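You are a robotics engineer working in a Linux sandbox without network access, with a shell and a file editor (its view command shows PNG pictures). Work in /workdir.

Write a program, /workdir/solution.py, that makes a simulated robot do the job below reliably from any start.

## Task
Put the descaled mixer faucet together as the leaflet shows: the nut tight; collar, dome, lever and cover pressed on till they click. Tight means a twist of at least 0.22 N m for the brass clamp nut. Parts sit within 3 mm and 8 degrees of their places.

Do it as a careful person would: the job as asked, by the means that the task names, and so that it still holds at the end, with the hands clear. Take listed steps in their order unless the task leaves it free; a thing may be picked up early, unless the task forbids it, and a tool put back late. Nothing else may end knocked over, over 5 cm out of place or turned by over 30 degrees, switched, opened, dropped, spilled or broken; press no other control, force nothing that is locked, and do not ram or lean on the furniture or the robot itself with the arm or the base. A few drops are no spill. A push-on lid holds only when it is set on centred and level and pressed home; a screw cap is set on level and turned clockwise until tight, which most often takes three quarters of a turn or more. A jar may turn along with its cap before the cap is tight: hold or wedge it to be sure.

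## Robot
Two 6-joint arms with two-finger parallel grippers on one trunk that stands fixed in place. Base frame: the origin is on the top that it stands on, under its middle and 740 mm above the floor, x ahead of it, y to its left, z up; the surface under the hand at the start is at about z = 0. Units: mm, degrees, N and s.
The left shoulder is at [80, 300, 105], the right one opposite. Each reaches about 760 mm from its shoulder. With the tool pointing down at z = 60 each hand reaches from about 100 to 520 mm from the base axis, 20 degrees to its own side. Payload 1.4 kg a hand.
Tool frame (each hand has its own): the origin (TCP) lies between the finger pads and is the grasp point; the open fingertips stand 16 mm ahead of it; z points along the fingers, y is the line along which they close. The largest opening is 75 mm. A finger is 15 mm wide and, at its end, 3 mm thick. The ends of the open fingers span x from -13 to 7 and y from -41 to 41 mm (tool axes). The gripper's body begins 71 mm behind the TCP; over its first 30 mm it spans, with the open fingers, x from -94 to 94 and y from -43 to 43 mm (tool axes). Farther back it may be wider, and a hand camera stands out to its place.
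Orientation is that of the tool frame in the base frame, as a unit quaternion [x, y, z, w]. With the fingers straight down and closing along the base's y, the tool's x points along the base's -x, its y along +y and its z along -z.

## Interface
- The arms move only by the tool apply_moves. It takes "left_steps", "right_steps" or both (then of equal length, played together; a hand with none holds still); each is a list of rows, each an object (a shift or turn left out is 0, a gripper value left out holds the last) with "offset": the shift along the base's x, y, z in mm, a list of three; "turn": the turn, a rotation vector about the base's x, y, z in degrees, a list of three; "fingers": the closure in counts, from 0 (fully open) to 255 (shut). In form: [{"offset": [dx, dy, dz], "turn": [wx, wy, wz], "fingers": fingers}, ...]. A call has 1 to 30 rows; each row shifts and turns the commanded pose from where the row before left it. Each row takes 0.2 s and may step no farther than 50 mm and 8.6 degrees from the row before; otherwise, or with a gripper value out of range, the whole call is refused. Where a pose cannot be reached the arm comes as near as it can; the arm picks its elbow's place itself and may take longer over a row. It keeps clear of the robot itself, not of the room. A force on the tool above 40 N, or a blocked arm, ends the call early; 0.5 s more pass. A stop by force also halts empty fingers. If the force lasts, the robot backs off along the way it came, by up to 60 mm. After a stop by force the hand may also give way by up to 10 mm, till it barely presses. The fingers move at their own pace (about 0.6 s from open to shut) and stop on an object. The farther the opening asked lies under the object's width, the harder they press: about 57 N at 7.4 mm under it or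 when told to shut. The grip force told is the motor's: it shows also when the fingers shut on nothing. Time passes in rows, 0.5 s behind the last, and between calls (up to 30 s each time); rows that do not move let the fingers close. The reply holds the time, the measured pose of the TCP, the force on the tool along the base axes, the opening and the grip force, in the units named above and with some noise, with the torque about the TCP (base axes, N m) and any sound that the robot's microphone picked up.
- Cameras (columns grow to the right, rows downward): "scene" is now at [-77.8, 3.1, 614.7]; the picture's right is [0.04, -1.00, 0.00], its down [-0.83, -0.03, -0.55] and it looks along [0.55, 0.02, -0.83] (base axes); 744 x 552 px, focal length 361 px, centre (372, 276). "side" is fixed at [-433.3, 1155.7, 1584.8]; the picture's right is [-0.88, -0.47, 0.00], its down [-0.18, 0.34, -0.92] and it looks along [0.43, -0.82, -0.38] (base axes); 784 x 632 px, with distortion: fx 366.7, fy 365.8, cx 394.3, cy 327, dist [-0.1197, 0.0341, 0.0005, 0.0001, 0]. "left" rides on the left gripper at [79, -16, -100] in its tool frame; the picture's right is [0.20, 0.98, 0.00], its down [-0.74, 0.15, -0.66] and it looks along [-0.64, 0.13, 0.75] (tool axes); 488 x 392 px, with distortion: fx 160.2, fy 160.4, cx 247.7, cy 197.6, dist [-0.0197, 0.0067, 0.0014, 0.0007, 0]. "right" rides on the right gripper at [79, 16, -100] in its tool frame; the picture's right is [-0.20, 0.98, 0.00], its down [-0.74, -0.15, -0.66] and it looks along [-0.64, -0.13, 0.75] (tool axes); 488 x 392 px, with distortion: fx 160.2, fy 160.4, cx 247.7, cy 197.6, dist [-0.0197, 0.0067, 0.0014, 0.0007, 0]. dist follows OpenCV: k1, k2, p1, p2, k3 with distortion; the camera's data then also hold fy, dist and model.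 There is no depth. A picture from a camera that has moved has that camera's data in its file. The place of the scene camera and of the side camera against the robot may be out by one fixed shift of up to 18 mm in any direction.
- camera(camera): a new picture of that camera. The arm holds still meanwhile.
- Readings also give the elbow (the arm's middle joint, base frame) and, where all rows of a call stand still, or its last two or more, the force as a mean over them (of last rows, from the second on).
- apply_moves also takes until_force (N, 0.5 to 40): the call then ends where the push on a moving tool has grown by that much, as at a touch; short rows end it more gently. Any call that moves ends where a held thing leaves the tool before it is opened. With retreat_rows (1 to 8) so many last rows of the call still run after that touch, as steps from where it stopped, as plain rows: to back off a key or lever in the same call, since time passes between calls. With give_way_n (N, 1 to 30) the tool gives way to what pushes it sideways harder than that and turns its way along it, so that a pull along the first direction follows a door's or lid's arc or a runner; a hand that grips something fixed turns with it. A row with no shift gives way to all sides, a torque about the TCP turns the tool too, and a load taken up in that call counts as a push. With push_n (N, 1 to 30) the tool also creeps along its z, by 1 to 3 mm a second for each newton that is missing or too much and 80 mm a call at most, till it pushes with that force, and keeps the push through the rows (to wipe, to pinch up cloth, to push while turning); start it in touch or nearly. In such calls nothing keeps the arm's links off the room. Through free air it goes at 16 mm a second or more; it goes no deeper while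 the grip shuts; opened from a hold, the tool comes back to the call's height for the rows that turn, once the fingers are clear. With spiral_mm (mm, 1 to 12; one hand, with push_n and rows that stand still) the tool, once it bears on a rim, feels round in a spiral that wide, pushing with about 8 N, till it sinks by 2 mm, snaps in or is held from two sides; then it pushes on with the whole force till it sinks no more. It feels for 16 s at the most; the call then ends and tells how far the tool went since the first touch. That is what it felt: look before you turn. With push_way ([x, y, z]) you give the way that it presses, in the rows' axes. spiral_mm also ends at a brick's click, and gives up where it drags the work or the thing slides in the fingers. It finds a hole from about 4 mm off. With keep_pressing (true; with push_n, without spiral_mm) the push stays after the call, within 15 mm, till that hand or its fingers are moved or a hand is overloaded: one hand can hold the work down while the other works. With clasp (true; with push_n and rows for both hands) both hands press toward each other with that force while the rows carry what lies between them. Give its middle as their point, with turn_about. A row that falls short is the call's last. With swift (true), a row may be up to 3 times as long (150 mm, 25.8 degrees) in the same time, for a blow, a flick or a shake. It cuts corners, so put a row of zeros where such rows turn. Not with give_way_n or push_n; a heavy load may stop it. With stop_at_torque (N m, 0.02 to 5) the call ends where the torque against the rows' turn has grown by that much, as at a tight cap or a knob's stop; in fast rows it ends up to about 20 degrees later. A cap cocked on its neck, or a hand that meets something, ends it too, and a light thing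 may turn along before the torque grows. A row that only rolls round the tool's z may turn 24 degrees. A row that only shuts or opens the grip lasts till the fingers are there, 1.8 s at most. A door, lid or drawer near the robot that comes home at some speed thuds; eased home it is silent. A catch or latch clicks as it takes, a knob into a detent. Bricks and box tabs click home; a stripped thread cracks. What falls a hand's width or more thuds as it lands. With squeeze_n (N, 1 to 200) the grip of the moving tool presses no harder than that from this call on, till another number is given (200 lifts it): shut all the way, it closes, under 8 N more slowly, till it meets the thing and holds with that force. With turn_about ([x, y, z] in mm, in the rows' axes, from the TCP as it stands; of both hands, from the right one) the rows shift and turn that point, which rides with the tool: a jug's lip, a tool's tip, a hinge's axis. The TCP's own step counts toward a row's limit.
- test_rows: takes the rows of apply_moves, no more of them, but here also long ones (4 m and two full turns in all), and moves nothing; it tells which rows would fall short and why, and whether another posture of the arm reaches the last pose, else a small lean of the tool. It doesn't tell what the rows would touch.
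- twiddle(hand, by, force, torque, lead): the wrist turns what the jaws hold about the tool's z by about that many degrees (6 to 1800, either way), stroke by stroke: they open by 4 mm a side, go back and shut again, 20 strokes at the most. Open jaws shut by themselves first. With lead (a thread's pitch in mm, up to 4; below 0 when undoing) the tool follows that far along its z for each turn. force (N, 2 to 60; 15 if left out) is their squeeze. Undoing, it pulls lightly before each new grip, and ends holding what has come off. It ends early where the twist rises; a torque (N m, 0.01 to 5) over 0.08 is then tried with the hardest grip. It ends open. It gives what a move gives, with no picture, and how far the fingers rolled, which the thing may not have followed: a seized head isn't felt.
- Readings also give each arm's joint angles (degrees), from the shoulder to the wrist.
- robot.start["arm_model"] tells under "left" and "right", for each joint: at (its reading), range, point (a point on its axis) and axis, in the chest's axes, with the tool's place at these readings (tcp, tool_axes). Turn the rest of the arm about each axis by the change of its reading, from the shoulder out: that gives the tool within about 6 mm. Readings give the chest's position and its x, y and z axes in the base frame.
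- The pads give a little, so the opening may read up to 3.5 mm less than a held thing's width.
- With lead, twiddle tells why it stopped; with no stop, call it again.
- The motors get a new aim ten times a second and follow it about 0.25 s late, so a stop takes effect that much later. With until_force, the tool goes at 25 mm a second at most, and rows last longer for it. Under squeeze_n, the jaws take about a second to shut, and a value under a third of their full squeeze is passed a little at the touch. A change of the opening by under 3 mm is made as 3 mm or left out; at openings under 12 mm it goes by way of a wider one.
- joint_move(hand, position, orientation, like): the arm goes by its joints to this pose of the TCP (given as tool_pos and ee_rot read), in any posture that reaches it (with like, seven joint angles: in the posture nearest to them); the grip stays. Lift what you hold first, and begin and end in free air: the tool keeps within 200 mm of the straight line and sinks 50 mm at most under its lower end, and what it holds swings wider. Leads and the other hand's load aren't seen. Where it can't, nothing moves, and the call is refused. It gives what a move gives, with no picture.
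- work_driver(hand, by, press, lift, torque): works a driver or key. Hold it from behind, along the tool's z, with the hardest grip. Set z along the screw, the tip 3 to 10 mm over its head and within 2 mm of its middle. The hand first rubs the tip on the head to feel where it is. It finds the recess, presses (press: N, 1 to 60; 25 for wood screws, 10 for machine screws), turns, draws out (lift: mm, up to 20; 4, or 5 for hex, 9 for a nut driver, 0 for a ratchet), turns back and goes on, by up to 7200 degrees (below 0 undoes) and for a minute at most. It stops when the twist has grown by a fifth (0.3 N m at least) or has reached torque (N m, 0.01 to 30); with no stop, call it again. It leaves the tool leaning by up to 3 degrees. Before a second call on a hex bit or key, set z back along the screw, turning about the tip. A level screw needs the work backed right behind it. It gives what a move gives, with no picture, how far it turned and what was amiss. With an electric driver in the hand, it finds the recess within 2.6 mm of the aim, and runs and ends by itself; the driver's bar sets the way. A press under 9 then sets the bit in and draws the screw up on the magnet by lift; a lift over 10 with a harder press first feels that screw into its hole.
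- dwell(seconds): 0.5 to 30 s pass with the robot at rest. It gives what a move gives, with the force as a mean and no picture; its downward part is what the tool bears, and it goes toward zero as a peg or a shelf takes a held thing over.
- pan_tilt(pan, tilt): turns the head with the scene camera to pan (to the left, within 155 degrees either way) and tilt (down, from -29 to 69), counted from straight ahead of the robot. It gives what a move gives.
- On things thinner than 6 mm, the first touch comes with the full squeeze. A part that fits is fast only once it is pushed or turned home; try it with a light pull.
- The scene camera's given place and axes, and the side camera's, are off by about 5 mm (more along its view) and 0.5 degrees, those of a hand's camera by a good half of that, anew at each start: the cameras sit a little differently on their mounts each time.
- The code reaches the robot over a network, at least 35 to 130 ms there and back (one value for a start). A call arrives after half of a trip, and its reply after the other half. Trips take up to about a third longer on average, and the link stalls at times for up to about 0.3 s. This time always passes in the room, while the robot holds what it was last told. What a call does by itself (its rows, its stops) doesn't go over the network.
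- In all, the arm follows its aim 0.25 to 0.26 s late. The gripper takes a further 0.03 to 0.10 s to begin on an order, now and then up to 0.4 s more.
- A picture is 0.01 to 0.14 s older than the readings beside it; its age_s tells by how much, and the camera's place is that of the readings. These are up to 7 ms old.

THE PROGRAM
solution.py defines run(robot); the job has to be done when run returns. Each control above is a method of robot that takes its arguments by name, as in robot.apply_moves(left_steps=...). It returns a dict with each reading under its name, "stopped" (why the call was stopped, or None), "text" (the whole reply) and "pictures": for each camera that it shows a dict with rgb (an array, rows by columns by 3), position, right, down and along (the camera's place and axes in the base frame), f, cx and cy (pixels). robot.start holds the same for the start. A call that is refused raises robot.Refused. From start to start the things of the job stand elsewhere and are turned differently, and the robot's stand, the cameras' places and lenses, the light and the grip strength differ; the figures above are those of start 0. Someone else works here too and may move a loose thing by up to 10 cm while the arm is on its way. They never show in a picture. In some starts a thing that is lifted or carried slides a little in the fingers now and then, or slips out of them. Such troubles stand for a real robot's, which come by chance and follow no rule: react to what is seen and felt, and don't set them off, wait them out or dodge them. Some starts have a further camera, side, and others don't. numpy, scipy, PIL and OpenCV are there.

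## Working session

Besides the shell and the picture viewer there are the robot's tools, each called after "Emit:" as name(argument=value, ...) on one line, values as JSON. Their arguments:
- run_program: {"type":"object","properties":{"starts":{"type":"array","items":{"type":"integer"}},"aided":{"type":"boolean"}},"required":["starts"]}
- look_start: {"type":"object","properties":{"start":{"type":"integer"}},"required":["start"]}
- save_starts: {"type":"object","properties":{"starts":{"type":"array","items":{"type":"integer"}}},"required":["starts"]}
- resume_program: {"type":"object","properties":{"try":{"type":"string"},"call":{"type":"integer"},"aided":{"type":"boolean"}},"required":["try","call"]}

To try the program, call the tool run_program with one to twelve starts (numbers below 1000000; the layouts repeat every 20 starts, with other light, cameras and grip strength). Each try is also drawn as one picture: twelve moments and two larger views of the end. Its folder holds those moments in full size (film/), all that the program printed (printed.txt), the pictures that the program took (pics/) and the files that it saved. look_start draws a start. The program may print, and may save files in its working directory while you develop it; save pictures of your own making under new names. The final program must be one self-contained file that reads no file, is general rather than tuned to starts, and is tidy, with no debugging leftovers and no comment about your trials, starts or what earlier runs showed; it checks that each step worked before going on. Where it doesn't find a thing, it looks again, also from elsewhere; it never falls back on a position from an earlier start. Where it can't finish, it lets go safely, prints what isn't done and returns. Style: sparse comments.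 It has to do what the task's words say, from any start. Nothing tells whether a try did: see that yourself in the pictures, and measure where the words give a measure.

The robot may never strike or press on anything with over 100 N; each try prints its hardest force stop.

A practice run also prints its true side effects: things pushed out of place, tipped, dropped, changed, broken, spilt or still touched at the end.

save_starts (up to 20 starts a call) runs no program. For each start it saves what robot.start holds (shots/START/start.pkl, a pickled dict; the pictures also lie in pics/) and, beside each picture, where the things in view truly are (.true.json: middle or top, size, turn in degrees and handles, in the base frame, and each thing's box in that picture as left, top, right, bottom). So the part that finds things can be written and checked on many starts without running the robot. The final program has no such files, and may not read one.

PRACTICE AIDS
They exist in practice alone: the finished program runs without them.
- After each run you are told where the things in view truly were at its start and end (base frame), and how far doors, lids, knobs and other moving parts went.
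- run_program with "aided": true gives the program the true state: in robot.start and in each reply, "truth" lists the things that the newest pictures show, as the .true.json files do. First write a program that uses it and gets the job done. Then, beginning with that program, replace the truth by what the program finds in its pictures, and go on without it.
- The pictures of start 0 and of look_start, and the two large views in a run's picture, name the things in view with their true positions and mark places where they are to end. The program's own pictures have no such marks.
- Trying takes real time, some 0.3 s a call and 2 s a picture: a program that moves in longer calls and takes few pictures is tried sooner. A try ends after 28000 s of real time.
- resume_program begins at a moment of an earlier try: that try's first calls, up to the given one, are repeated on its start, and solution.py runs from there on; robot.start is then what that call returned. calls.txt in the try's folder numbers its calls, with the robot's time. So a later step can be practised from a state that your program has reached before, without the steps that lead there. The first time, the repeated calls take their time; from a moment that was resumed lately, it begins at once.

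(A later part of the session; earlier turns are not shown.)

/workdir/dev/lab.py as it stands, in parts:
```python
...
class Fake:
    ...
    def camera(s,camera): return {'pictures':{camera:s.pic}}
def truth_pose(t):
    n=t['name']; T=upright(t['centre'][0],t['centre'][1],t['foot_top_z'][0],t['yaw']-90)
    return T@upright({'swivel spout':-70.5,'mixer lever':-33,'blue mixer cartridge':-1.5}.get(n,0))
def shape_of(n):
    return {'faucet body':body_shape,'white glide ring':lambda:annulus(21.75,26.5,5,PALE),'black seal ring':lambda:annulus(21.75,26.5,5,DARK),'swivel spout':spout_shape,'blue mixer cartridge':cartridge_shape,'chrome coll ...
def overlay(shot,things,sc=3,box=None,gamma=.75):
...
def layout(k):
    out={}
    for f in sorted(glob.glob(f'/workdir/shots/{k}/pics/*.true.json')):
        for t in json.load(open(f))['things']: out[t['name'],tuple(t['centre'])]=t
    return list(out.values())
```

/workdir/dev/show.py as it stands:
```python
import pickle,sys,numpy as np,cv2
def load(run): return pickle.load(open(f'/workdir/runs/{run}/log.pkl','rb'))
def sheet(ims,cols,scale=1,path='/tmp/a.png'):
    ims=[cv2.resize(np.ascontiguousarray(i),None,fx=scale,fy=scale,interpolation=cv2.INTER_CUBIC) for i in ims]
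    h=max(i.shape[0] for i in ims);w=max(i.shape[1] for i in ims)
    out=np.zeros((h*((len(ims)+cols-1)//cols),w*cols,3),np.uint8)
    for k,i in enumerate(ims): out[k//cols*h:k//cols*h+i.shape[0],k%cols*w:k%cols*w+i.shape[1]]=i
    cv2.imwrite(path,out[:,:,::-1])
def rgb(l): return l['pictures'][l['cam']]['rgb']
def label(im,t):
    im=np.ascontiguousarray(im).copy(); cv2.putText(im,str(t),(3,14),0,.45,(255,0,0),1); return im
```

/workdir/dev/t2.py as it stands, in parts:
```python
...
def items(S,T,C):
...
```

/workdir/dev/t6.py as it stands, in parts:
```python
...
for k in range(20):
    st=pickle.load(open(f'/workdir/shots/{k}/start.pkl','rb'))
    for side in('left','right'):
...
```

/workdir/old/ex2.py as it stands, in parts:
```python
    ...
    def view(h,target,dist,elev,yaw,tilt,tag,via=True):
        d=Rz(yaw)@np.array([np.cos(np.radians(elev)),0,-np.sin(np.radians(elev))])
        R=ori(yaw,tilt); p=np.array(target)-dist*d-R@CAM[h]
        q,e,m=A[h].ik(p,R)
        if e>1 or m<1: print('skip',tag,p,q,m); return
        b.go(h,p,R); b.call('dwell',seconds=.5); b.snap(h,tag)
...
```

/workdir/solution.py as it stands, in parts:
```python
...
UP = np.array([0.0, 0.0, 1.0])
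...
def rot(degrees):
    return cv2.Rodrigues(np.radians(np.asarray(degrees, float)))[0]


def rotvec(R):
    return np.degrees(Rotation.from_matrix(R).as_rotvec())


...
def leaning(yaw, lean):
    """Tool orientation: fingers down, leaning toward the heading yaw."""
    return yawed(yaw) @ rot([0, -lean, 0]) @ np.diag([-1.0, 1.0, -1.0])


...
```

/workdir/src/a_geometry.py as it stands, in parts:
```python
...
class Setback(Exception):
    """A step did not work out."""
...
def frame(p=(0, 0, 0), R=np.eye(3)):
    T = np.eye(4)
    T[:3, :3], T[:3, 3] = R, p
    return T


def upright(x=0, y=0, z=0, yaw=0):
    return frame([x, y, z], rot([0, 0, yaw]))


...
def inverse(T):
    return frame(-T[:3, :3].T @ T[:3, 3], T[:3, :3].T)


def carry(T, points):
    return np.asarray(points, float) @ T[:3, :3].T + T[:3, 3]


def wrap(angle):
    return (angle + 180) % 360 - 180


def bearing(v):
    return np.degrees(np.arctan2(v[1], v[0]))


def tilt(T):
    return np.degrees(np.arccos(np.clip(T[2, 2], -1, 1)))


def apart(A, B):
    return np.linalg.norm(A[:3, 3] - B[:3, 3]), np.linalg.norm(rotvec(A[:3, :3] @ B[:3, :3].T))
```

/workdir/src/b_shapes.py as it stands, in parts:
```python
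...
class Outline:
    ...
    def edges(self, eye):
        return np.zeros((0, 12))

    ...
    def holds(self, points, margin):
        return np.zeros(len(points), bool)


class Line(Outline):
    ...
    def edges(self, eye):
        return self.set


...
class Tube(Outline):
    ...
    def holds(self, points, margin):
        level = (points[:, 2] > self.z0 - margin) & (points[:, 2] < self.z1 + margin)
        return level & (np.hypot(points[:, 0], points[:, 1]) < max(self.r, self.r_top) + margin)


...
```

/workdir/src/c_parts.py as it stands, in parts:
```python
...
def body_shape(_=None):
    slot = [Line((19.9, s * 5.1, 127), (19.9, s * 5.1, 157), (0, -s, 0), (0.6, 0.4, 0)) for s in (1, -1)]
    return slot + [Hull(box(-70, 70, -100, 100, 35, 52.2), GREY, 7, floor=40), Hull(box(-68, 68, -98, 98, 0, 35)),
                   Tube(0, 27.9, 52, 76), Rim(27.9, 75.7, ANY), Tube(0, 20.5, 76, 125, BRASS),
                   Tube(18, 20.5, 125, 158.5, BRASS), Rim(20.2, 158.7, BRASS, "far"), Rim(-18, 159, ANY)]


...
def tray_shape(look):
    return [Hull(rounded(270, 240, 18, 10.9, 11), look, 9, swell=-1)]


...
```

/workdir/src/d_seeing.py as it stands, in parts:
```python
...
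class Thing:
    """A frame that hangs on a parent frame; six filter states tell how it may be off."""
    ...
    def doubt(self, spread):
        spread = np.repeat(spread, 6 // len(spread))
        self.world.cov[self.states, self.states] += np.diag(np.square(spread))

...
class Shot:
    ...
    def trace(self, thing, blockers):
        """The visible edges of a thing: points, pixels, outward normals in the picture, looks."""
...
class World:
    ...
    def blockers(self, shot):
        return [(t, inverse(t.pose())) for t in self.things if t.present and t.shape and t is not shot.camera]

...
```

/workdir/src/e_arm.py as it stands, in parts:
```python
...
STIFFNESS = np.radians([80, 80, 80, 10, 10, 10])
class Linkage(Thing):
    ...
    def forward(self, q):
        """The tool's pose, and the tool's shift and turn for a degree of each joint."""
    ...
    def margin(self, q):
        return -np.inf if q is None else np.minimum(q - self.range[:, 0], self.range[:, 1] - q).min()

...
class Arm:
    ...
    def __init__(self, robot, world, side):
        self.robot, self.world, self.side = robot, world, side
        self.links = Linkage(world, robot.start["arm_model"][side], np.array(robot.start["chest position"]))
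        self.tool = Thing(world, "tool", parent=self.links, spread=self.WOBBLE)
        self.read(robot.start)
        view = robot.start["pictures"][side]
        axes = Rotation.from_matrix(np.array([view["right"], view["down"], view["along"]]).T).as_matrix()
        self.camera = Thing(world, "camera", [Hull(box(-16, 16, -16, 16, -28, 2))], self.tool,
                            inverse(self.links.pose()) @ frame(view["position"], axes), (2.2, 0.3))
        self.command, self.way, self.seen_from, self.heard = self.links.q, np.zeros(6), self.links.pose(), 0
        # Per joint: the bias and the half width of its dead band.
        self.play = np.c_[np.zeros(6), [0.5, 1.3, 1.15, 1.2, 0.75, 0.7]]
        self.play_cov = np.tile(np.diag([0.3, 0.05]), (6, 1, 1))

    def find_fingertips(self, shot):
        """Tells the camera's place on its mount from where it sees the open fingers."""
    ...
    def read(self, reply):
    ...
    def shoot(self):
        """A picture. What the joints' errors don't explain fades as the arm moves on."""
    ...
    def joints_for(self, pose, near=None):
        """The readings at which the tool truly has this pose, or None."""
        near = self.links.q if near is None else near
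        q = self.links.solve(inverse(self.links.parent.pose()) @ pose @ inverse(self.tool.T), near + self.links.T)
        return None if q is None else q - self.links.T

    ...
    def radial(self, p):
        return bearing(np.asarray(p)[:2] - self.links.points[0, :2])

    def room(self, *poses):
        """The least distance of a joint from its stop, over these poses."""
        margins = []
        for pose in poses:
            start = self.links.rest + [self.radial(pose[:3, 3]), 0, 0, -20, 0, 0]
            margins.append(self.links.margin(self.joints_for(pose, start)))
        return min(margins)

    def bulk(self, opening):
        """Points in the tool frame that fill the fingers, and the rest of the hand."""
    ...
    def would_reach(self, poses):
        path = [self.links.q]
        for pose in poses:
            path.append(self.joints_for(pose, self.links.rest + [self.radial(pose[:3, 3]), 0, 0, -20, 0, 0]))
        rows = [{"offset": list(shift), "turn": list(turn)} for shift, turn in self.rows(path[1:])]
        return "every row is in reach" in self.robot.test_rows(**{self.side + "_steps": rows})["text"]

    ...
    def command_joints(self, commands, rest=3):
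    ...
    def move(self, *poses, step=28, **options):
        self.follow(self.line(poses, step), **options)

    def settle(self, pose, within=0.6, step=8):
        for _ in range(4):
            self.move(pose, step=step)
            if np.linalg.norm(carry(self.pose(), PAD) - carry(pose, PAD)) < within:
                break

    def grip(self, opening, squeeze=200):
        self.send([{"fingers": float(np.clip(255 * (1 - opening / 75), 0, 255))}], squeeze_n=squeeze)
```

```bash
cd /workdir/src
cat > g_job.py <<'E'
# ---------------------------------------------------------------- the job

LOOSE = (3, 3, 0.3, 0.1, 0.1, 3)
GRIPPED = (1.2, 0.3, 1.2, 0.5, 1.5, 0.5)
SLID = (2.0, 0.1, 2.0, 0.3, 3.0, 0.5)


def heading_of(tool):
    return wrap(bearing(tool[:3, 1]) - 90)


def raised(T, dz):
    return frame([0, 0, dz]) @ T


def blend(A, B, k):
    return frame(A[:3, 3] + k * (B[:3, 3] - A[:3, 3]), rot(k * rotvec(B[:3, :3] @ A[:3, :3].T)) @ A[:3, :3])


def grasp_pose(point, heading, lean):
    return leaning(point, heading, lean) @ frame(-PAD)


class Part(Thing):
    def __init__(self, world, kind):
        super().__init__(world, kind.name, kind.shape(GREY))
        self.kind, self.present, self.done = kind, False, False

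    def points(self):
        """A coarse cloud of the part, in its own frame."""
        eyes = [(300, 200, 150), (-300, 200, -150), (0, -300, 20)]
        corners = [piece.corners[::3] for piece in self.shape if isinstance(piece, Hull)]
        return np.vstack([self.edges(np.array(eye, float))[::4, :3] for eye in eyes] + corners)


class Job:
    def __init__(self, robot):
        self.robot, self.world = robot, World()
        self.arms = {side: Arm(robot, self.world, side) for side in ("right", "left")}
        self.body = Thing(self.world, "faucet body", body_shape())
        self.trays = {name: Thing(self.world, name + " tray", tray_shape(look)) for name, look in (("yellow", YELLOW), ("orange", ORANGE))}
        self.parts = [Part(self.world, kind) for kind in STEPS]
        for thing in [self.body, *self.trays.values()]:
            thing.present = False

    def other(self, arm):
        return self.arms["left" if arm.side == "right" else "right"]

    def look(self, arms, things, reaches=(6, 4, 2.5, 2)):
        self.shots = [arm.shoot() for arm in arms]
        return self.world.fit(self.shots, [t for t in things if t.present], reaches)

    # Planning

    def clear(self, arm, pose, opening, margin, ignore=()):
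        """Whether the hand, with what it holds, is free at this pose. The fingers may touch what is ignored."""
        fingers, hand = (carry(pose, points) for points in arm.bulk(opening))
        held = [part for part in self.parts if part.parent is arm.palm]
        near = np.vstack([fingers] + [carry(pose @ arm.palm.T @ part.T, part.points()) for part in held])
        for thing in self.world.things:
            if thing.present and thing.shape and thing not in (arm.tool, arm.camera, *held):
                if thing.holds(hand, max(margin, 7)) or thing not in ignore and thing.holds(near, margin):
                    return False
        return hand[:, 2].min() > 12 + margin / 2

    def travel(self, arm, goal, ignore=()):
        """Moves to the goal by the lowest free way."""
        start = arm.pose()
        ways = [[goal]]
        for height in np.arange(max(start[2, 3], goal[2, 3]), 300, 25):
            for shares in ((0, 1), (0.3, 1), (0, 0.7), (0.3, 0.7), (0.5,)):
                vias = [blend(start, goal, k) for k in shares]
                ways.append([raised(via, height - via[2, 3]) for via in vias] + [goal])
        for way in ways:
            if self.passable(arm, start, way, ignore) and arm.would_reach(way):
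                return arm.move(*way)
        raise Setback(f"the {arm.side} hand finds no free way")

    def passable(self, arm, start, way, ignore):
        q, ends = arm.links.q, (start, way[-1])
        for a, b in zip([start] + way, way):
            for k in np.linspace(0, 1, int(max(np.divide(apart(a, b), (25, 12)))) + 2)[1:]:
                pose = blend(a, b, k)
                q, free = arm.joints_for(pose, q), min(apart(pose, end)[0] for end in ends)
                if arm.links.margin(q) < 1.5:
                    return False
                if free > 12 and not self.clear(arm, pose, arm.opening, min(18, 0.3 * free - 2), ignore if free < 70 else ()):
                    return False
        return True

    def on_axis(self, part, held, z, heading):
        """The tool pose that has the part, held so, on the faucet's axis with its foot at z."""
        place = self.body.pose() @ upright(z=z, yaw=part.kind.turn or 0)
        if part.kind.turn is None:
            place = place @ upright(yaw=heading - heading_of(place @ inverse(held)))
        return place @ inverse(held)

    def plan_grasp(self, part):
        """An arm and a grasp that is free on the tray and leaves room in the joints at the faucet."""
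        kind, at, post = part.kind, part.pose(), self.body.pose()[:3, 3]
        point, options = carry(at, [0, 0, kind.hold]), []
        for arm in self.arms.values():
            if np.linalg.norm(point[:2] - arm.links.points[0, :2]) > 620:
                continue
            for lean in (26, 30, 34, 38, 42, 46):
                for swing in range(-100, 101, 10):
                    grasp = grasp_pose(point, arm.radial(point) + swing, lean)
                    hover = self.on_axis(part, inverse(grasp) @ at, kind.meets + 14, arm.radial(post))
                    askew = abs(wrap(heading_of(hover) - arm.radial(post)))
                    reach = np.linalg.norm(point[:2] - arm.links.points[0, :2])
                    options.append((lean + abs(swing) / 6 + askew / 4 + reach / 8, arm, grasp, hover))
        for _, arm, grasp, hover in sorted(options, key=lambda option: option[0]):
            spare = 7 if kind.fix == "click" else 3
            if arm.room(hover) < spare or arm.room(grasp, raised(grasp, 60)) < 5:
                continue
            opening = min(75, kind.width + 28)
            if all(self.clear(arm, raised(grasp, dz), opening, 4, (part, *self.trays.values())) for dz in (0, 20, 40, 60)):
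                if arm.would_reach([raised(grasp, 60), grasp]):
                    return arm, grasp
        raise Setback(f"no grasp suits the {part.name}")

    def watch(self, arm, z, heading):
        """Posts the idle hand where its camera sees the faucet across the working hand's view."""
        post, side = self.body.pose()[:3, 3], 1 if arm.side == "right" else -1
        for across in (85, 100, 70, 115):
            for lean in (36, 44, 52):
                facing = heading + side * across
                pose = leaning(carry(upright(*post, facing), [-135, 0, z + 45]), facing, lean)
                if apart(pose, arm.pose())[0] < 25:
                    return
                if arm.room(pose) > 4 and self.clear(arm, pose, 75, 18) and arm.would_reach([pose]):
                    return self.travel(arm, pose)
        raise Setback(f"the {arm.side} hand finds no place to watch from")

    # Handling

    def surroundings(self, part):
        return [part, self.body, *self.trays.values()]

    def pick(self, part):
        kind = part.kind
        arm, grasp = self.plan_grasp(part)
        hover = self.on_axis(part, inverse(grasp) @ part.pose(), kind.meets, arm.radial(self.body.pose()[:3, 3]))
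        self.watch(self.other(arm), kind.meets, heading_of(hover))
        self.travel(arm, raised(grasp, 60))
        arm.grip(min(75, kind.width + 28))
        heading, lean = heading_of(grasp), 180 - tilt(grasp)
        for height, within in ((14, 2), (0, 0.8)):
            part.doubt(LOOSE)
            met = self.look([arm], self.surroundings(part))
            note("approach", part, met)
            grasp = grasp_pose(carry(part.pose(), [0, 0, kind.hold]), heading, lean)
            arm.settle(raised(grasp, height), within)
        arm.grip(0, kind.squeeze)
        note("gripped", part, opening=arm.opening)
        if abs(arm.opening - kind.width + 1.5) > 4:
            raise Setback(f"the grip missed the {part.name}")
        self.take(arm, part)
        arm.move(raised(grasp, 15), raised(grasp, 60), step=12)
        part.shape = kind.shape()
        note("lifted", part, self.look([arm], self.surroundings(part)), opening=arm.opening)
        return arm, heading_of(hover)

    def take(self, arm, part):
        """Hangs the part on the hand; the closing pads have centred it."""
        held = inverse(arm.pose()) @ part.pose()
        held[1, 3] -= carry(held, [0, 0, part.kind.hold])[1]
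        arm.palm.put(arm.tool, arm.pose() @ frame(PAD), GRIPPED)
        part.put(arm.palm, arm.pose() @ held, (0, 0, 0, 0, 0, 2))

    def target(self, arm, part, z, heading):
        return self.on_axis(part, arm.palm.T @ part.T, z, heading)

    def standing(self, part):
        return inverse(self.body.pose()) @ part.pose()

    def faucet(self):
        return [self.body] + [part for part in self.parts if part.done]

    def align(self, arm, part, heading):
        arm.palm.doubt(SLID)
        for gap in (9, 4, 4, 4):
            met = self.look([arm, self.other(arm)], self.faucet() + [part])
            at = self.standing(part)
            note("align", part, met)
            if np.hypot(*at[:2, 3]) < 0.5 and tilt(at) < 1.5 and at[2, 3] < part.kind.meets + 6:
                return
            arm.settle(self.target(arm, part, part.kind.meets + gap, heading), 0.4, 4)

    def lower(self, arm, part, heading, z):
        """Lowers the part along the axis. Gives how far above z it stayed."""
        start = self.standing(part)[2, 3]
        arm.move(*[self.target(arm, part, h, heading) for h in np.linspace(start, z, int(abs(start - z) / 10) + 2)[1:]], step=3, free=False)
        note("lowered", part, to=z, force=arm.force, opening=arm.opening)
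        return self.standing(part)[2, 3] - z

    def press(self, arm, part, forces):
        heard, q = arm.heard, arm.links.q
        point = carry(part.pose(), [0, 0, part.kind.hold])
        for force in forces:
            arm.push(point, force)
            note("pressed", part, n=force, force=arm.force, heard=arm.heard - heard, limit=arm.links.margin(arm.command))
            if arm.heard > heard:
                break
        arm.push(point, 0)
        return arm.heard > heard

    def release(self, arm, part, heading):
        kind = part.kind
        arm.grip(min(75, kind.width + 22))
        yaw = bearing(self.standing(part)[:3, 0])
        part.put(self.body, self.body.pose() @ upright(z=kind.seat, yaw=yaw), (0.5, 0.5, 2, 0.5, 0.5, 3))
        arm.move(raised(arm.pose(), kind.meets + kind.hold + 30 - arm.pose()[2, 3]), step=10)
        part.done = True
        self.body.doubt((1, 1, 0, 0, 0, 0.5))
        note("released", part, self.look([arm, self.other(arm)], self.faucet()))

    def fit_part(self, part):
        kind = part.kind
        arm, heading = self.pick(part)
        self.travel(arm, self.target(arm, part, kind.meets + 14, heading))
        self.align(arm, part, heading)
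        if kind.fix == "drop":
            self.lower(arm, part, heading, kind.meets - 8)
            self.lower(arm, part, heading, kind.seat + 8)
        else:
            self.lower(arm, part, heading, max(kind.meets - 8, kind.seat))
            self.lower(arm, part, heading, kind.seat + 2)
            self.lower(arm, part, heading, kind.seat - 2)
            note("down", part, self.look([arm, self.other(arm)], self.faucet() + [part]))
            if kind.fix == "click":
                self.press(arm, part, (5, 10, 15, 20, 25, 30))
        self.release(arm, part, heading)


E
python - <<'E'
s=open('/workdir/src/e_arm.py').read()
s=s.replace("        self.read(robot.start)\n","        self.palm = Thing(world, \"palm\", parent=self.tool, T=frame(PAD))\n        self.read(robot.start)\n")
s=s.replace("    def grip(self","""    def push(self, point, force, torque=0.0):
        \"\"\"Presses straight down at the point, and twists, by winding up the joints' springs.\"\"\"
        T, jacobian = self.links.forward(self.links.q + self.links.T)
        down = -force * UP
        moment = np.cross(point - self.pose()[:3, 3], down) / 1000 + torque * UP
        wind = (np.degrees(jacobian[:3].T @ down) / 1000 + jacobian[3:].T @ moment) / STIFFNESS
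        self.way = np.clip(wind / 0.5, -1, 1)
        goal = np.clip(self.links.q + self.play[:, 0] + wind + self.way * self.play[:, 1], *(self.links.range + [0.3, -0.3]).T)
        return self.command_joints(np.linspace(self.command, goal, 4)[1:], rest=2)

    def grip(self""")
open('/workdir/src/e_arm.py','w').write(s)
E
cat > ../dev/z_dev.py <<'E'
# ================= development only
import pickle, time, traceback, os
np.set_printoptions(precision=1, suppress=True, linewidth=220)
DEV = dict(n=0, job=None, log=None, truth={}, calls=[], t0=time.time())
def truth_pose(t):
    n=t['name']; T=upright(t['centre'][0],t['centre'][1],t['foot_top_z'][0],t['yaw']-90)
    return T@upright({'swivel spout':-70.5,'mixer lever':-33,'blue mixer cartridge':-1.5}.get(n,0))
class Recorder:
    def __init__(s, robot): s._r=robot; s.start=robot.start; s.Refused=robot.Refused; s.note(robot.start)
    def note(s, r):
        if r.get('truth'):
            for n in {t['name'] for t in r['truth']}: DEV['truth'][n]=[t for t in r['truth'] if t['name']==n]
    def __getattr__(s, name):
        def call(**kw):
            r=getattr(s._r,name)(**kw); s.note(r)
            DEV['calls'].append((name,kw,{k:(v if k!='pictures' else {c:dict(p,rgb=cv2.imencode('.png',p['rgb'])[1]) for c,p in v.items()}) for k,v in r.items()}))
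            if name not in('test_rows','camera'):
                extra=[l for l in r['text'].split('\n') if l.strip() and not l.startswith(('left_','right_','chest','head pan','time'))]
                if r.get('stopped') or extra: say('   ',name,'stopped:',r.get('stopped'),'|',' '.join(extra)[:260])
            return r
        return call
def say(*a): print(*a,file=DEV['log'],flush=True)
def overlay(shot,things,sc=2):
    w=shot.camera.world; B=w.blockers(shot); im=(255*(shot.rgb/255.)**.8).astype(np.uint8)
    im=cv2.resize(im,None,fx=sc,fy=sc,interpolation=cv2.INTER_CUBIC)
    for t in things:
        for u in np.round((shot.trace(t,B)[1]+.5)*sc-.5).astype(int): im[u[1],u[0]]=(255,0,255) if t.parent is None else (0,255,255)
    return im[::-1,::-1]
def note(tag,part=None,met=None,**kw):
    job=DEV['job']; s=f"[{sum(c[0]!='test_rows' for c in DEV['calls'])}/{len(DEV['calls'])}] {tag}"
    if part is not None:
        s+=' '+part.name
        near=job.body.present and np.hypot(*job.standing(part)[:2,3])<40
        T=job.standing(part) if near else part.pose(); s+=f" {'on' if near else 'at'} {T[:3,3]} tilt {tilt(T):.1f} yaw {bearing(T[:3,0]):.1f}"
        if part.parent is not None and part.parent.name=='palm':
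            x=inverse(frame(PAD))@part.parent.T; s+=f" palm {x[:3,3]}{rotvec(x[:3,:3])}"
        ts=[t for n,l in DEV['truth'].items() if part.name in n for t in l]
        if ts and met is not None:
            t=min(ts,key=lambda t:np.linalg.norm(truth_pose(t)[:3,3]-part.pose()[:3,3])); P=truth_pose(t)
            if near and 'faucet body' in DEV['truth']: P=inverse(truth_pose(DEV['truth']['faucet body'][0]))@P
            s+=f" TRUE {P[:3,3].round()} t{t['tilt']} y{bearing(P[:3,0]):.0f}"
    if met is not None:
        s+=' met '+' '.join(f"{t.name.split()[0][:4]}{v:.2f}".replace('0.','.') for t,v in met.items() if t is part or t is job.body or part is None or 'tray' in t.name)
        if getattr(job,'shots',None):
            DEV['n']+=1; s+=f" #{DEV['n']}"
            cv2.imwrite(f"v{DEV['n']:03d}.jpg",np.hstack([overlay(x,[t for t in job.world.things if t.present and t.name not in('tool','camera')]) for x in job.shots])[:,:,::-1],[1,92])
    say(s,*[f"{k}={np.round(v,1) if not isinstance(v,str) else v}" for k,v in kw.items()])
def truth_survey(job):
    for a in job.arms.values():
        a.find_fingertips(Shot(job.robot.start['pictures'][a.side],a.camera)); s=1 if a.side=='left' else -1
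        a.move(raised(a.pose(),50),leaning([260,s*300,235],0,28)); job.robot.camera(camera=a.side)
    T=DEV['truth']; job.body.put(None,truth_pose(T['faucet body'][0]),(3,3,.1,.05,.05,1.5))
    for n,t in job.trays.items(): t.put(None,truth_pose(T[t.name][0]),(3,3,.1,.05,.05,1.5))
    used=[]
    for p in job.parts:
        t=[t for n,l in T.items() if p.name in n for t in l if t not in used][0]; used.append(t); p.put(None,truth_pose(t),LOOSE)
    for a in job.arms.values():
        s=1 if a.side=='left' else -1; things=[job.body,*job.trays.values()]
        note('survey',None,job.look([a],things,(24,16,10,6,4,2.5,2)))
        a.move(leaning([250,s*210,235],-s*30,32))
        note('survey',None,job.look([a],things+job.parts,(8,5,3,2)),joints=a.links.T)
def run(robot):
    DEV['log']=open('log.txt','w'); rec=Recorder(robot)
    try:
        job=DEV['job']=Job(rec); main(job)
    except Exception:
        say(traceback.format_exc()); print(traceback.format_exc()[-300:])
    say('wall',time.time()-DEV['t0'])
    pickle.dump((dict(robot.start),DEV['calls']),open('calls.pkl','wb'))
E
cat > ../dev/main1.py <<'E'
def main(job):
    truth_survey(job)
    for p in job.parts[:6]: job.fit_part(p)
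E
cat > ../build.sh <<'E'
#!/bin/bash
cd /workdir; cat src/[a-y]_*.py dev/z_dev.py dev/${1:-main1}.py > solution.py; python -m py_compile solution.py
E
chmod +x ../build.sh; ../build.sh
cd ../dev; cat > t10.py <<'E'
from lab import *
def note(*a,**k): pass
class F2(Fake):
    def test_rows(s,**k): return {'text':'every row is in reach'}
def full_layout(k):
    L=layout(k); T={}
    for t in L:
        if not any(np.hypot(*np.subtract(t['centre'],u['centre'])[:2])<15 for u in T.get(t['name'],[])): T.setdefault(t['name'],[]).append(t)
    return T
T0=full_layout(0)
import sys
for k in map(int,sys.argv[1:]):
    t0=time.time(); T=full_layout(k); job=Job(F2(pickle.load(open(f'/workdir/shots/{k}/start.pkl','rb'))))
    job.body.put(None,truth_pose(T['faucet body'][0]),(1,1))
    for n,t in job.trays.items(): t.put(None,truth_pose(T[t.name][0]),(1,1))
    for a in job.arms.values(): a.tool.present=a.camera.present=False
    used=[]
    for p in job.parts:
        c=[t for n,l in T.items() if p.name in n for t in l if t not in used]
        if c: used.append(c[0]); P=truth_pose(c[0])
        else:
            t=[t for n,l in T0.items() if p.name in n for t in l][-1]; tr=p.kind.tray+' tray'; P=truth_pose(T[tr][0])@inverse(truth_pose(T0[tr][0]))@truth_pose(t)
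        p.put(None,P,LOOSE)
    s=f'{k}: '
    for p in job.parts:
        try:
            a,g=job.plan_grasp(p); post=job.body.pose()[:3,3]; h=job.on_axis(p,inverse(g)@p.pose(),p.kind.meets,a.radial(post))
            s+=f"{p.name[:3]} {a.side[0]}{180-tilt(g):.0f} {wrap(heading_of(g)-a.radial(g[:3,3])):.0f}/{wrap(heading_of(h)-a.radial(post)):.0f}; "
        except Setback: s+=p.name[:3]+' FAIL; '
        p.put(job.body,job.body.pose()@upright(z=p.kind.seat,yaw=p.kind.turn or 0),(1,1))
    print(s,round(time.time()-t0))
E
export OMP_NUM_THREADS=1 OPENBLAS_NUM_THREADS=1; python t10.py 0 1 2 3 4 5 6 7 8 9 > /tmp/o1 & python t10.py 10 11 12 13 14 15 16 17 18 19; wait; cat /tmp/o1
```

```text
10: whi r26 0/-0; bla r26 0/0; spo l26 0/11; bla r26 0/-0; whi r26 0/-0; col r26 -20/0; car r30 91/-29; nut r26 0/0; dom l26 0/0; lev l30 -41/-0; cov l30 0/0;  0
11: whi r26 -0/0; bla r26 0/0; spo l26 -20/2; bla r26 -0/0; whi r26 10/0; col r26 0/0; car r30 91/-43; nut r26 0/0; dom l26 0/0; lev l30 -51/-1; cov l30 0/0;  0
12: whi r26 0/0; bla r26 0/0; spo l26 -20/-2; bla r26 0/0; whi r26 0/0; col r26 10/0; car r30 82/-38; nut r26 0/0; dom l26 0/0; lev l26 -41/4; cov l30 0/0;  0
13: whi r26 0/0; bla r26 0/0; spo l26 10/-7; bla r26 0/0; whi r26 0/0; col r26 -20/0; car FAIL; nut r26 0/0; dom l26 -0/0; lev l26 -10/2; cov l34 0/0;  1
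14: whi r26 0/0; bla r26 0/0; spo l26 10/1; bla r26 0/0; whi r26 -0/0; col r26 10/0; car r38 82/-57; nut r26 0/0; dom l26 -0/-0; lev l26 -20/0; cov l30 -61/0;  1
15: whi r26 0/0; bla r26 0/0; spo l26 -20/-0; bla r26 0/-0; whi r26 0/0; col r26 -20/0; car r26 91/-19; nut r26 0/0; dom l26 0/0; lev l30 -41/6; cov l34 0/0;  0
16: whi r26 0/0; bla r26 0/0; spo l26 0/15; bla r26 0/0; whi r26 0/0; col r26 -10/0; car r38 82/-53; nut r26 0/0; dom l26 0/0; lev l26 -41/4; cov l30 0/0;  0
17: whi r26 0/0; bla r26 0/0; spo l26 10/18; bla r26 0/0; whi r26 10/0; col r26 -0/0; car r30 91/-47; nut r26 0/0; dom l26 0/0; lev l30 -30/5; cov l30 0/0;  0
18: whi r26 0/0; bla r26 0/0; spo l26 10/2; bla r26 0/0; whi r26 0/-0; col r26 -20/0; car FAIL; nut r26 0/0; dom l26 0/0; lev l30 -20/1; cov l30 -31/0;  2
19: whi r26 0/0; bla r26 0/0; spo l34 -10/-8; bla r26 0/0; whi r26 -10/0; col r26 0/0; car FAIL; nut r26 0/0; dom l34 0/0; lev l38 -20/4; cov r26 -10/0;  1
0: whi r26 0/0; bla r26 0/0; spo l26 10/-7; bla r26 0/0; whi r26 0/0; col r26 10/0; car FAIL; nut r26 0/0; dom l26 0/0; lev l26 -10/2; cov l42 -31/0;  2
1: whi r26 0/-0; bla r26 0/-0; spo l26 -10/-1; bla r26 0/0; whi r26 10/0; col r26 0/-0; car r42 82/-58; nut r26 0/0; dom l26 0/0; lev l30 -30/6; cov l34 0/0;  1
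2: whi r26 0/0; bla r26 0/0; spo l26 -20/-10; bla r26 0/0; whi r26 0/0; col r26 -20/0; car r30 91/-24; nut r26 0/0; dom l26 0/0; lev l30 -30/7; cov l34 0/-0;  1
3: whi r26 0/0; bla r26 0/0; spo l34 -10/-16; bla r26 0/0; whi r26 0/0; col r26 0/0; car FAIL; nut r26 0/0; dom l34 0/0; lev l38 -10/6; cov l38 0/0;  1
4: whi r26 0/0; bla r26 0/0; spo l26 -10/2; bla r26 0/0; whi r26 10/0; col r26 -10/0; car r26 91/-39; nut r26 0/0; dom l26 0/0; lev l30 -41/-1; cov l34 0/0;  0
5: whi r26 -0/0; bla r26 0/0; spo l26 0/5; bla r26 -10/0; whi r26 0/0; col r26 10/0; car FAIL; nut r26 0/0; dom l26 0/-0; lev l26 -31/3; cov l30 -10/0;  2
6: whi r26 -0/0; bla r26 0/0; spo l26 -10/2; bla r26 0/0; whi r26 0/0; col r26 0/0; car r30 82/-43; nut r26 0/0; dom l26 0/0; lev l26 -41/2; cov l26 0/0;  0
7: whi r26 0/0; bla r26 0/0; spo l26 10/8; bla r26 0/0; whi r26 10/0; col r26 0/0; car FAIL; nut r26 0/0; dom l26 0/0; lev l26 -20/2; cov l30 -51/0;  1
8: whi r26 -0/0; bla r26 0/-0; spo l26 -30/6; bla r26 0/0; whi r26 0/0; col r26 20/0; car r30 82/-35; nut r26 0/0; dom l26 0/0; lev l26 -61/6; cov l26 0/0;  0
9: whi r26 0/0; bla r26 0/0; spo l26 10/-7; bla r26 0/0; whi r26 0/0; col r26 10/0; car FAIL; nut r26 0/0; dom l26 -0/0; lev l26 -10/3; cov l38 -10/0;  2
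```

Emit:
run_program(starts=[0,12], aided=true)

```text
start 0: the program ran to its end; ended at 91 s after 69 calls; force stops 0; side effects: mixer seal a is still touched; picture: runs/008_start0/film.png
truly, at the start (base frame, mm): faucet body middle [335.0, 11.0, 80.0], turned -115.0 degrees; white glide ring middle [446.0, -201.0, 15.0], turned -92.0 degrees; black seal ring middle [440.0, -341.0, 15.0], turned -92.0 degrees; swivel spout middle [370.0, 345.0, 39.0], turned -90.0 degrees; black seal ring middle [361.0, -197.0, 15.0], turned -92.0 degrees; white glide ring middle [355.0, -337.0, 15.0], turned -92.0 degrees; blue mixer cartridge middle [266.0, -269.0, 41.0], turned -2.0 degrees; chrome collar middle [274.0, -193.0, 10.0], turned -92.0 degrees; brass clamp nut middle [267.0, -343.0, 18.0], turned -92.0 degrees; chrome dome middle [451.0, 210.0, 21.0], turned -90.0 degrees; mixer lever middle [308.0, 255.0, 20.0], turned -90.0 degrees; grey screw cover middle [278.0, 192.0, 10.0], turned -90.0 degrees; orange tray middle [363.0, 280.0, 17.0], turned -90.0 degrees; yellow tray middle [358.0, -267.0, 6.0], turned -92.0 degrees; faucet leaflet middle [623.0, 303.0, 133.0], turned -92.0 degrees
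truly, at the end (base frame, mm): faucet body middle [335.0, 11.0, 80.0], turned -115.0 degrees; white glide ring middle [335.0, 11.0, 78.0], turned -60.0 degrees; black seal ring middle [440.0, -341.0, 15.0], turned -93.0 degrees; swivel spout middle [370.0, 345.0, 39.0], turned -90.0 degrees; black seal ring middle [361.0, -197.0, 15.0], turned -92.0 degrees; white glide ring middle [355.0, -337.0, 15.0], turned -92.0 degrees; blue mixer cartridge middle [266.0, -269.0, 41.0], turned -2.0 degrees; chrome collar middle [274.0, -193.0, 10.0], turned -92.0 degrees; brass clamp nut middle [267.0, -343.0, 18.0], turned -92.0 degrees; chrome dome middle [451.0, 210.0, 21.0], turned -90.0 degrees; mixer lever middle [308.0, 255.0, 20.0], turned -90.0 degrees; grey screw cover middle [278.0, 192.0, 10.0], turned -90.0 degrees; yellow tray middle [358.0, -267.0, 6.0], turned -92.0 degrees; orange tray middle [363.0, 280.0, 17.0], turned -90.0 degrees
                    ~~~~~~~~~~~~^^^
  File "solution.py", line 939, in fit_part
    arm, heading = self.pick(part)
                   ~~~~~~~~~^^^^^^
  File "solution.py", line 876, in pick
    raise Setback(f"the grip missed the {part.name}")
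<run_path>.Setback: the grip missed the black seal ring

start 12: the program ran to its end; ended at 93 s after 73 calls; force stops 0; side effects: mixer seal a is still touched; picture: runs/008_start12/film.png
truly, at the start (base frame, mm): faucet body middle [354.0, -3.0, 80.0], turned -81.0 degrees; white glide ring middle [414.0, -192.0, 15.0], turned -89.0 degrees; black seal ring middle [417.0, -332.0, 15.0], turned -89.0 degrees; swivel spout middle [320.0, 345.0, 39.0], turned -90.0 degrees; black seal ring middle [329.0, -194.0, 15.0], turned -89.0 degrees; white glide ring middle [332.0, -334.0, 15.0], turned -89.0 degrees; blue mixer cartridge middle [239.0, -272.0, 41.0], turned 1.0 degrees; chrome collar middle [242.0, -195.0, 10.0], turned -89.0 degrees; brass clamp nut middle [245.0, -345.0, 18.0], turned -89.0 degrees; chrome dome middle [401.0, 210.0, 21.0], turned -90.0 degrees; mixer lever middle [258.0, 255.0, 20.0], turned -90.0 degrees; grey screw cover middle [228.0, 192.0, 10.0], turned -90.0 degrees; yellow tray middle [331.0, -264.0, 6.0], turned -89.0 degrees; orange tray middle [313.0, 280.0, 17.0], turned -90.0 degrees; faucet leaflet middle [562.0, 312.0, 133.0], turned -90.0 degrees
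truly, at the end (base frame, mm): faucet body middle [354.0, -3.0, 80.0], turned -81.0 degrees; white glide ring middle [354.0, -4.0, 78.0], turned -60.0 degrees; black seal ring middle [417.0, -331.0, 15.0], turned -89.0 degrees; swivel spout middle [320.0, 345.0, 39.0], turned -90.0 degrees; black seal ring middle [329.0, -194.0, 15.0], turned -89.0 degrees; white glide ring middle [332.0, -334.0, 15.0], turned -89.0 degrees; blue mixer cartridge middle [239.0, -272.0, 41.0], turned 1.0 degrees; chrome collar middle [242.0, -195.0, 10.0], turned -89.0 degrees; brass clamp nut middle [245.0, -345.0, 18.0], turned -89.0 degrees; chrome dome middle [401.0, 210.0, 21.0], turned -90.0 degrees; mixer lever middle [258.0, 255.0, 20.0], turned -90.0 degrees; grey screw cover middle [228.0, 192.0, 10.0], turned -90.0 degrees; yellow tray middle [331.0, -264.0, 6.0], turned -89.0 degrees; orange tray middle [313.0, 280.0, 17.0], turned -90.0 degrees; faucet leaflet middle [562.0, 312.0, 133.0], turned -90.0 degrees
                    ~~~~~~~~~~~~^^^
  File "solution.py", line 939, in fit_part
    arm, heading = self.pick(part)
                   ~~~~~~~~~^^^^^^
  File "solution.py", line 876, in pick
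    raise Setback(f"the grip missed the {part.name}")
<run_path>.Setback: the grip missed the black seal ring
```

```bash
cd /workdir/runs; cut -c1-230 008_start0/log.txt | head -50; grep -i "grip\|wall" 008_start12/log.txt | cut -c1-200; cat > /workdir/dev/v.py <<'E'
import sys,cv2,numpy as np
# v.py run n[:x,y,w,h] ... [-s scale] : contact sheet of overlays
a=sys.argv[1:]; run=a[0]; sc=1; cols=2; ims=[]; i=1; crop=None
while i<len(a):
    if a[i]=='-s': sc=float(a[i+1]); i+=2; continue
    if a[i]=='-c': cols=int(a[i+1]); i+=2; continue
    if a[i]=='-r': run=a[i+1]; i+=2; continue
    if a[i]=='-k': crop=[int(x) for x in a[i+1].split(',')]; i+=2; continue
    im=cv2.imread(f'/workdir/runs/{run}/v{int(a[i]):03d}.jpg'); x,y,w,h=crop or (268,300,440,400)
    for k in range(im.shape[1]//976):
        c=cv2.resize(im[y:y+h,k*976+x:k*976+x+w],None,fx=sc,fy=sc,interpolation=cv2.INTER_CUBIC); cv2.putText(c,a[i],(3,16),0,.6,(0,0,255),2); ims.append(c)
    i+=1
h=max(i.shape[0] for i in ims);w=max(i.shape[1] for i in ims); out=np.zeros((h*-(-len(ims)//cols),w*min(cols,len(ims)),3),np.uint8)
for k,i in enumerate(ims): out[k//cols*h:k//cols*h+i.shape[0],k%cols*w:k%cols*w+i.shape[1]]=i
cv2.imwrite('/tmp/a.png',out)
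E
python ../dev/v.py 008_start0 -c 4 6 7 8 9 11
```

```text
    apply_moves stopped: None | right joints allow a turn about the tool's z of: [130.0, -130.0]
    apply_moves stopped: None | left joints allow a turn about the tool's z of: [130.0, -130.0]
[5/5] survey met fauc.72 yell.67 oran.53 #1
    apply_moves stopped: None | right joints allow a turn about the tool's z of: [140.0, -120.0]
[7/7] survey met fauc.76 yell.65 oran.57 whit.92 blac.92 spou.42 blac.84 whit.82 coll.60 cart.62 nut.68 dome.57 leve.46 cove.94 #2 joints=[-1.4  0.2  0.4  1.9 -2.8  0. ]
[8/8] survey met fauc.74 oran.76 #3
    apply_moves stopped: None | left joints allow a turn about the tool's z of: [120.0, -130.0]
[10/10] survey met fauc.78 yell.56 oran.72 whit.78 blac.77 spou.59 blac.86 whit.81 coll.58 cart.62 nut.80 dome.47 leve.54 cove.93 #4 joints=[ 0.6 -0.8 -0.   0.1  0.1 -2.1]
    apply_moves stopped: None | left joints allow a turn about the tool's z of: [150.0, -100.0]
    apply_moves stopped: None | right joints allow a turn about the tool's z of: [120.0, -120.0]
    apply_moves stopped: None | right joints allow a turn about the tool's z of: [120.0, -120.0]
[14/18] approach white glide ring at [ 442.9 -200.8   12.3] tilt 0.0 yaw 178.0 TRUE [ 446. -201.   12.] t0 y178 met whit.75 yell.66 #5
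    apply_moves stopped: None | right joints allow a turn about the tool's z of: [120.0, -120.0]
[16/20] approach white glide ring at [ 442.  -200.6   12.1] tilt 0.0 yaw 178.0 TRUE [ 446. -201.   12.] t0 y178 met whit.77 yell.59 #6
    apply_moves stopped: None | right joints allow a turn about the tool's z of: [120.0, -120.0]
    apply_moves stopped: None | right joints allow a turn about the tool's z of: [120.0, -120.0]
    apply_moves stopped: None | right joints allow a turn about the tool's z of: [120.0, -120.0]
[19/23] gripped white glide ring at [ 442.  -200.6   12.1] tilt 0.0 yaw 178.0 opening=52.9
    apply_moves stopped: None | right joints allow a turn about the tool's z of: [120.0, -120.0]
[21/25] lifted white glide ring at [ 438.3 -202.7   62. ] tilt 1.0 yaw 177.9 palm [ 0.1  0.1 -0.2][ 0.2 -1.  -0.1] TRUE [ 443. -202.   60.] t2 y177 met whit.45 yell.63 #7 opening=52.9
    apply_moves stopped: None | right joints allow a turn about the tool's z of: [120.0, -120.0]
[24/29] align white glide ring on [ -3.9  -2.5 167.8] tilt 4.7 yaw 57.4 palm [-2.3 -0.   0.4][ 0.4 -6.6 -0.2] TRUE [ -3.  -1. 165.] t2 y57 met fauc.75 whit.37 #8
    apply_moves stopped: None | right joints allow a turn about the tool's z of: [120.0, -80.0]
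    apply_moves stopped: None | right joints allow a turn about the tool's z of: [120.0, -60.0]
    apply_moves stopped: None | right joints allow a turn about the tool's z of: [120.0, -60.0]
    apply_moves stopped: None | right joints allow a turn about the tool's z of: [120.0, -80.0]
[30/35] align white glide ring on [ -0.5   0.6 168.1] tilt 0.2 yaw 57.0 palm [-2.2 -0.   0.4][ 0.4 -6.5 -0.3] TRUE [  0.   1. 164.] t6 y56 met fauc.73 whit.38 #9
    apply_moves stopped: None | right joints allow a turn about the tool's z of: [120.0, -80.0]
    apply_moves stopped: None | right joints allow a turn about the tool's z of: [120.0, -120.0]
    apply_moves stopped: None | right joints allow a turn about the tool's z of: [120.0, -70.0]
    apply_moves stopped: None | right joints allow a turn about the tool's z of: [120.0, -120.0]
[36/41] align white glide ring on [  0.9  -0.3 162.9] tilt 0.2 yaw 57.1 palm [-1.9 -0.   0.2][ 0.5 -6.7 -0.3] TRUE [  2.   1. 160.] t3 y56 met fauc.72 whit.35 #10
    apply_moves stopped: None | right joints allow a turn about the tool's z of: [120.0, -120.0]
    apply_moves stopped: None | right joints allow a turn about the tool's z of: [120.0, -120.0]
    apply_moves stopped: None | right joints allow a turn about the tool's z of: [120.0, -70.0]
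    apply_moves stopped: None | right joints allow a turn about the tool's z of: [120.0, -70.0]
[42/47] align white glide ring on [  0.6  -0.1 163.1] tilt 0.4 yaw 57.3 palm [-1.8 -0.1  0. ][ 0.6 -7.  -0.3] TRUE [  2.   1. 161.] t3 y56 met fauc.71 whit.35 #11
    apply_moves stopped: None | right joints allow a turn about the tool's z of: [120.0, -120.0]
    apply_moves stopped: None | right joints allow a turn about the tool's z of: [120.0, -120.0]
    apply_moves stopped: None | right joints allow a turn about the tool's z of: [120.0, -120.0]
    apply_moves stopped: None | right joints allow a turn about the tool's z of: [120.0, -120.0]
    apply_moves stopped: None | right joints allow a turn about the tool's z of: [120.0, -80.0]
[47/52] lowered white glide ring on [ -0.6  -1.  151.7] tilt 0.2 yaw 57.1 palm [-1.8 -0.1  0. ][ 0.6 -7.  -0.3] to=151.0 force=[6.5 7.6 5. ] opening=52.9
    apply_moves stopped: None | right joints allow a turn about the tool's z of: [120.0, -40.0]
    apply_moves stopped: None | right joints allow a turn about the tool's z of: [120.0, -40.0]
[49/54] lowered white glide ring on [-0.5 -1.4 85.8] tilt 0.2 yaw 57.1 palm [-1.8 -0.1  0. ][ 0.6 -7.  -0.3] to=84 force=[5.6 7.8 3.5] opening=52.9
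    apply_moves stopped: None | right joints allow a turn about the tool's z of: [120.0, -40.0]
    apply_moves stopped: None | right joints allow a turn about the tool's z of: [120.0, -120.0]
[53/58] released white glide ring on [-0.2 -0.7 76.2] tilt 0.2 yaw 57.2 TRUE [ 0.  0. 75.] t0 y55 met fauc.70 whit.67 #12
    apply_moves stopped: None | right joints allow a turn about the tool's z of: [120.0, -120.0]
[21/25] gripped white glide ring at [ 412.3 -190.8   12. ] tilt 0.0 yaw -179.0 opening=53.4
[66/73] gripped black seal ring at [ 415.9 -330.    12. ] tilt 0.0 yaw -179.0 opening=42.6
    raise Setback(f"the grip missed the {part.name}")
<run_path>.Setback: the grip missed the black seal ring
wall 124.43687415122986
```

View /tmp/a.png

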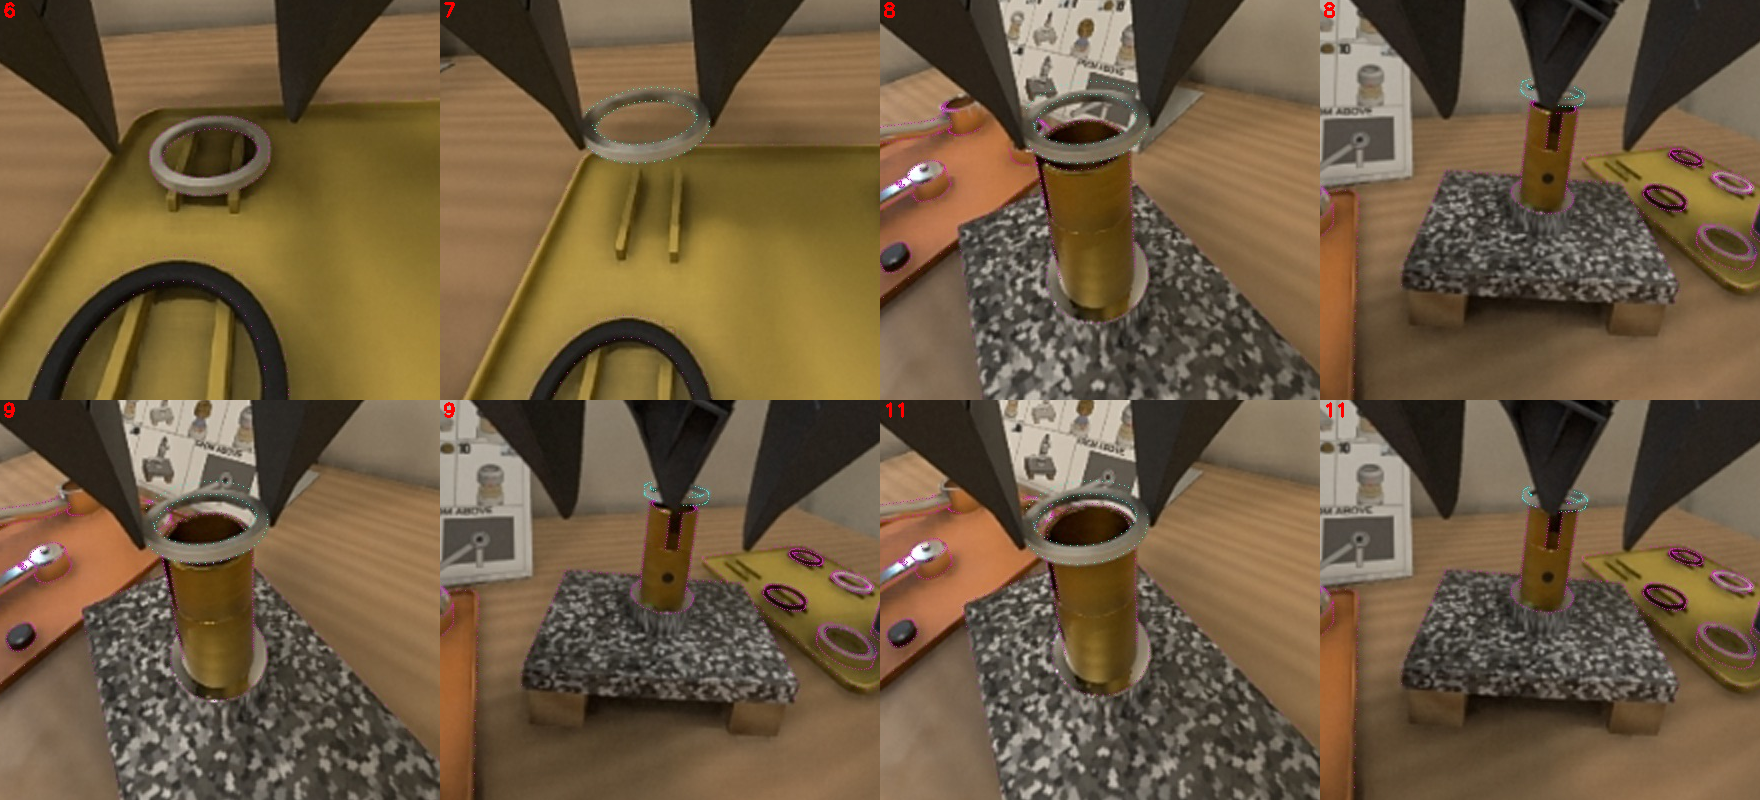

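```bash
cd /workdir/dev; python - <<'E'
s=open('z_dev.py').read()
s=s.replace("if l.strip() and not l.startswith(","if l.strip() and 'joints allow' not in l and not l.startswith(")
open('z_dev.py','w').write(s)
E
python v.py 008_start0 -c 3 -s 3.2 -k 385,360,200,130 7 8 11 -r 008_start12 7 8; grep "align\|lifted\|approach" ../runs/008_start12/log.txt | cut -c1-200
```

```text
[14/18] approach white glide ring at [ 414.8 -190.5   11.9] tilt 0.0 yaw -179.0 TRUE [ 414. -192.   12.] t0 y-179 met whit.61 fauc.48 yell.66 #5
[18/22] approach white glide ring at [ 412.3 -190.8   12. ] tilt 0.0 yaw -179.0 TRUE [ 414. -192.   12.] t0 y-179 met whit.78 fauc.31 yell.62 #6
[23/27] lifted white glide ring at [ 411.7 -191.5   64.8] tilt 0.7 yaw -179.0 palm [ 0.3  0.  -0.1][ 0.2 -0.7 -0.1] TRUE [ 413. -192.   63.] t2 y-179 met whit.43 fauc.41 yell.67 #7 opening=53.4
[26/31] align white glide ring on [  0.3  -0.6 173.5] tilt 4.8 yaw 20.0 palm [-0.4  0.1 -2.1][ 0.1 -6.3  0. ] TRUE [  0.   0. 169.] t2 y20 met fauc.45 whit.29 #8
[32/37] align white glide ring on [  0.6  -1.4 167.8] tilt 0.0 yaw 20.1 palm [-0.3  0.2 -2.3][ 0.1 -6.1 -0. ] TRUE [ -0.  -2. 160.] t6 y21 met fauc.44 whit.42 #9
[38/43] align white glide ring on [  1.4  -0.4 164.5] tilt 0.3 yaw 19.9 palm [-0.1  0.2 -2.5][ 0.3 -5.9 -0.1] TRUE [ -0.  -1. 157.] t6 y21 met fauc.46 whit.41 #10
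[44/49] align white glide ring on [  0.4  -1.2 163.9] tilt 0.3 yaw 20.1 palm [-0.1  0.2 -2.5][ 0.3 -5.9 -0.1] TRUE [ -0.  -1. 157.] t5 y21 met fauc.44 whit.41 #11
[58/65] approach black seal ring at [ 416.2 -330.6   11.9] tilt 0.0 yaw -179.0 TRUE [ 417. -332.   12.] t0 y-179 met blac.90 yell.75 #13
[61/68] approach black seal ring at [ 415.9 -330.    12. ] tilt 0.0 yaw -179.0 TRUE [ 417. -332.   12.] t0 y-179 met blac.87 yell.65 #14
```

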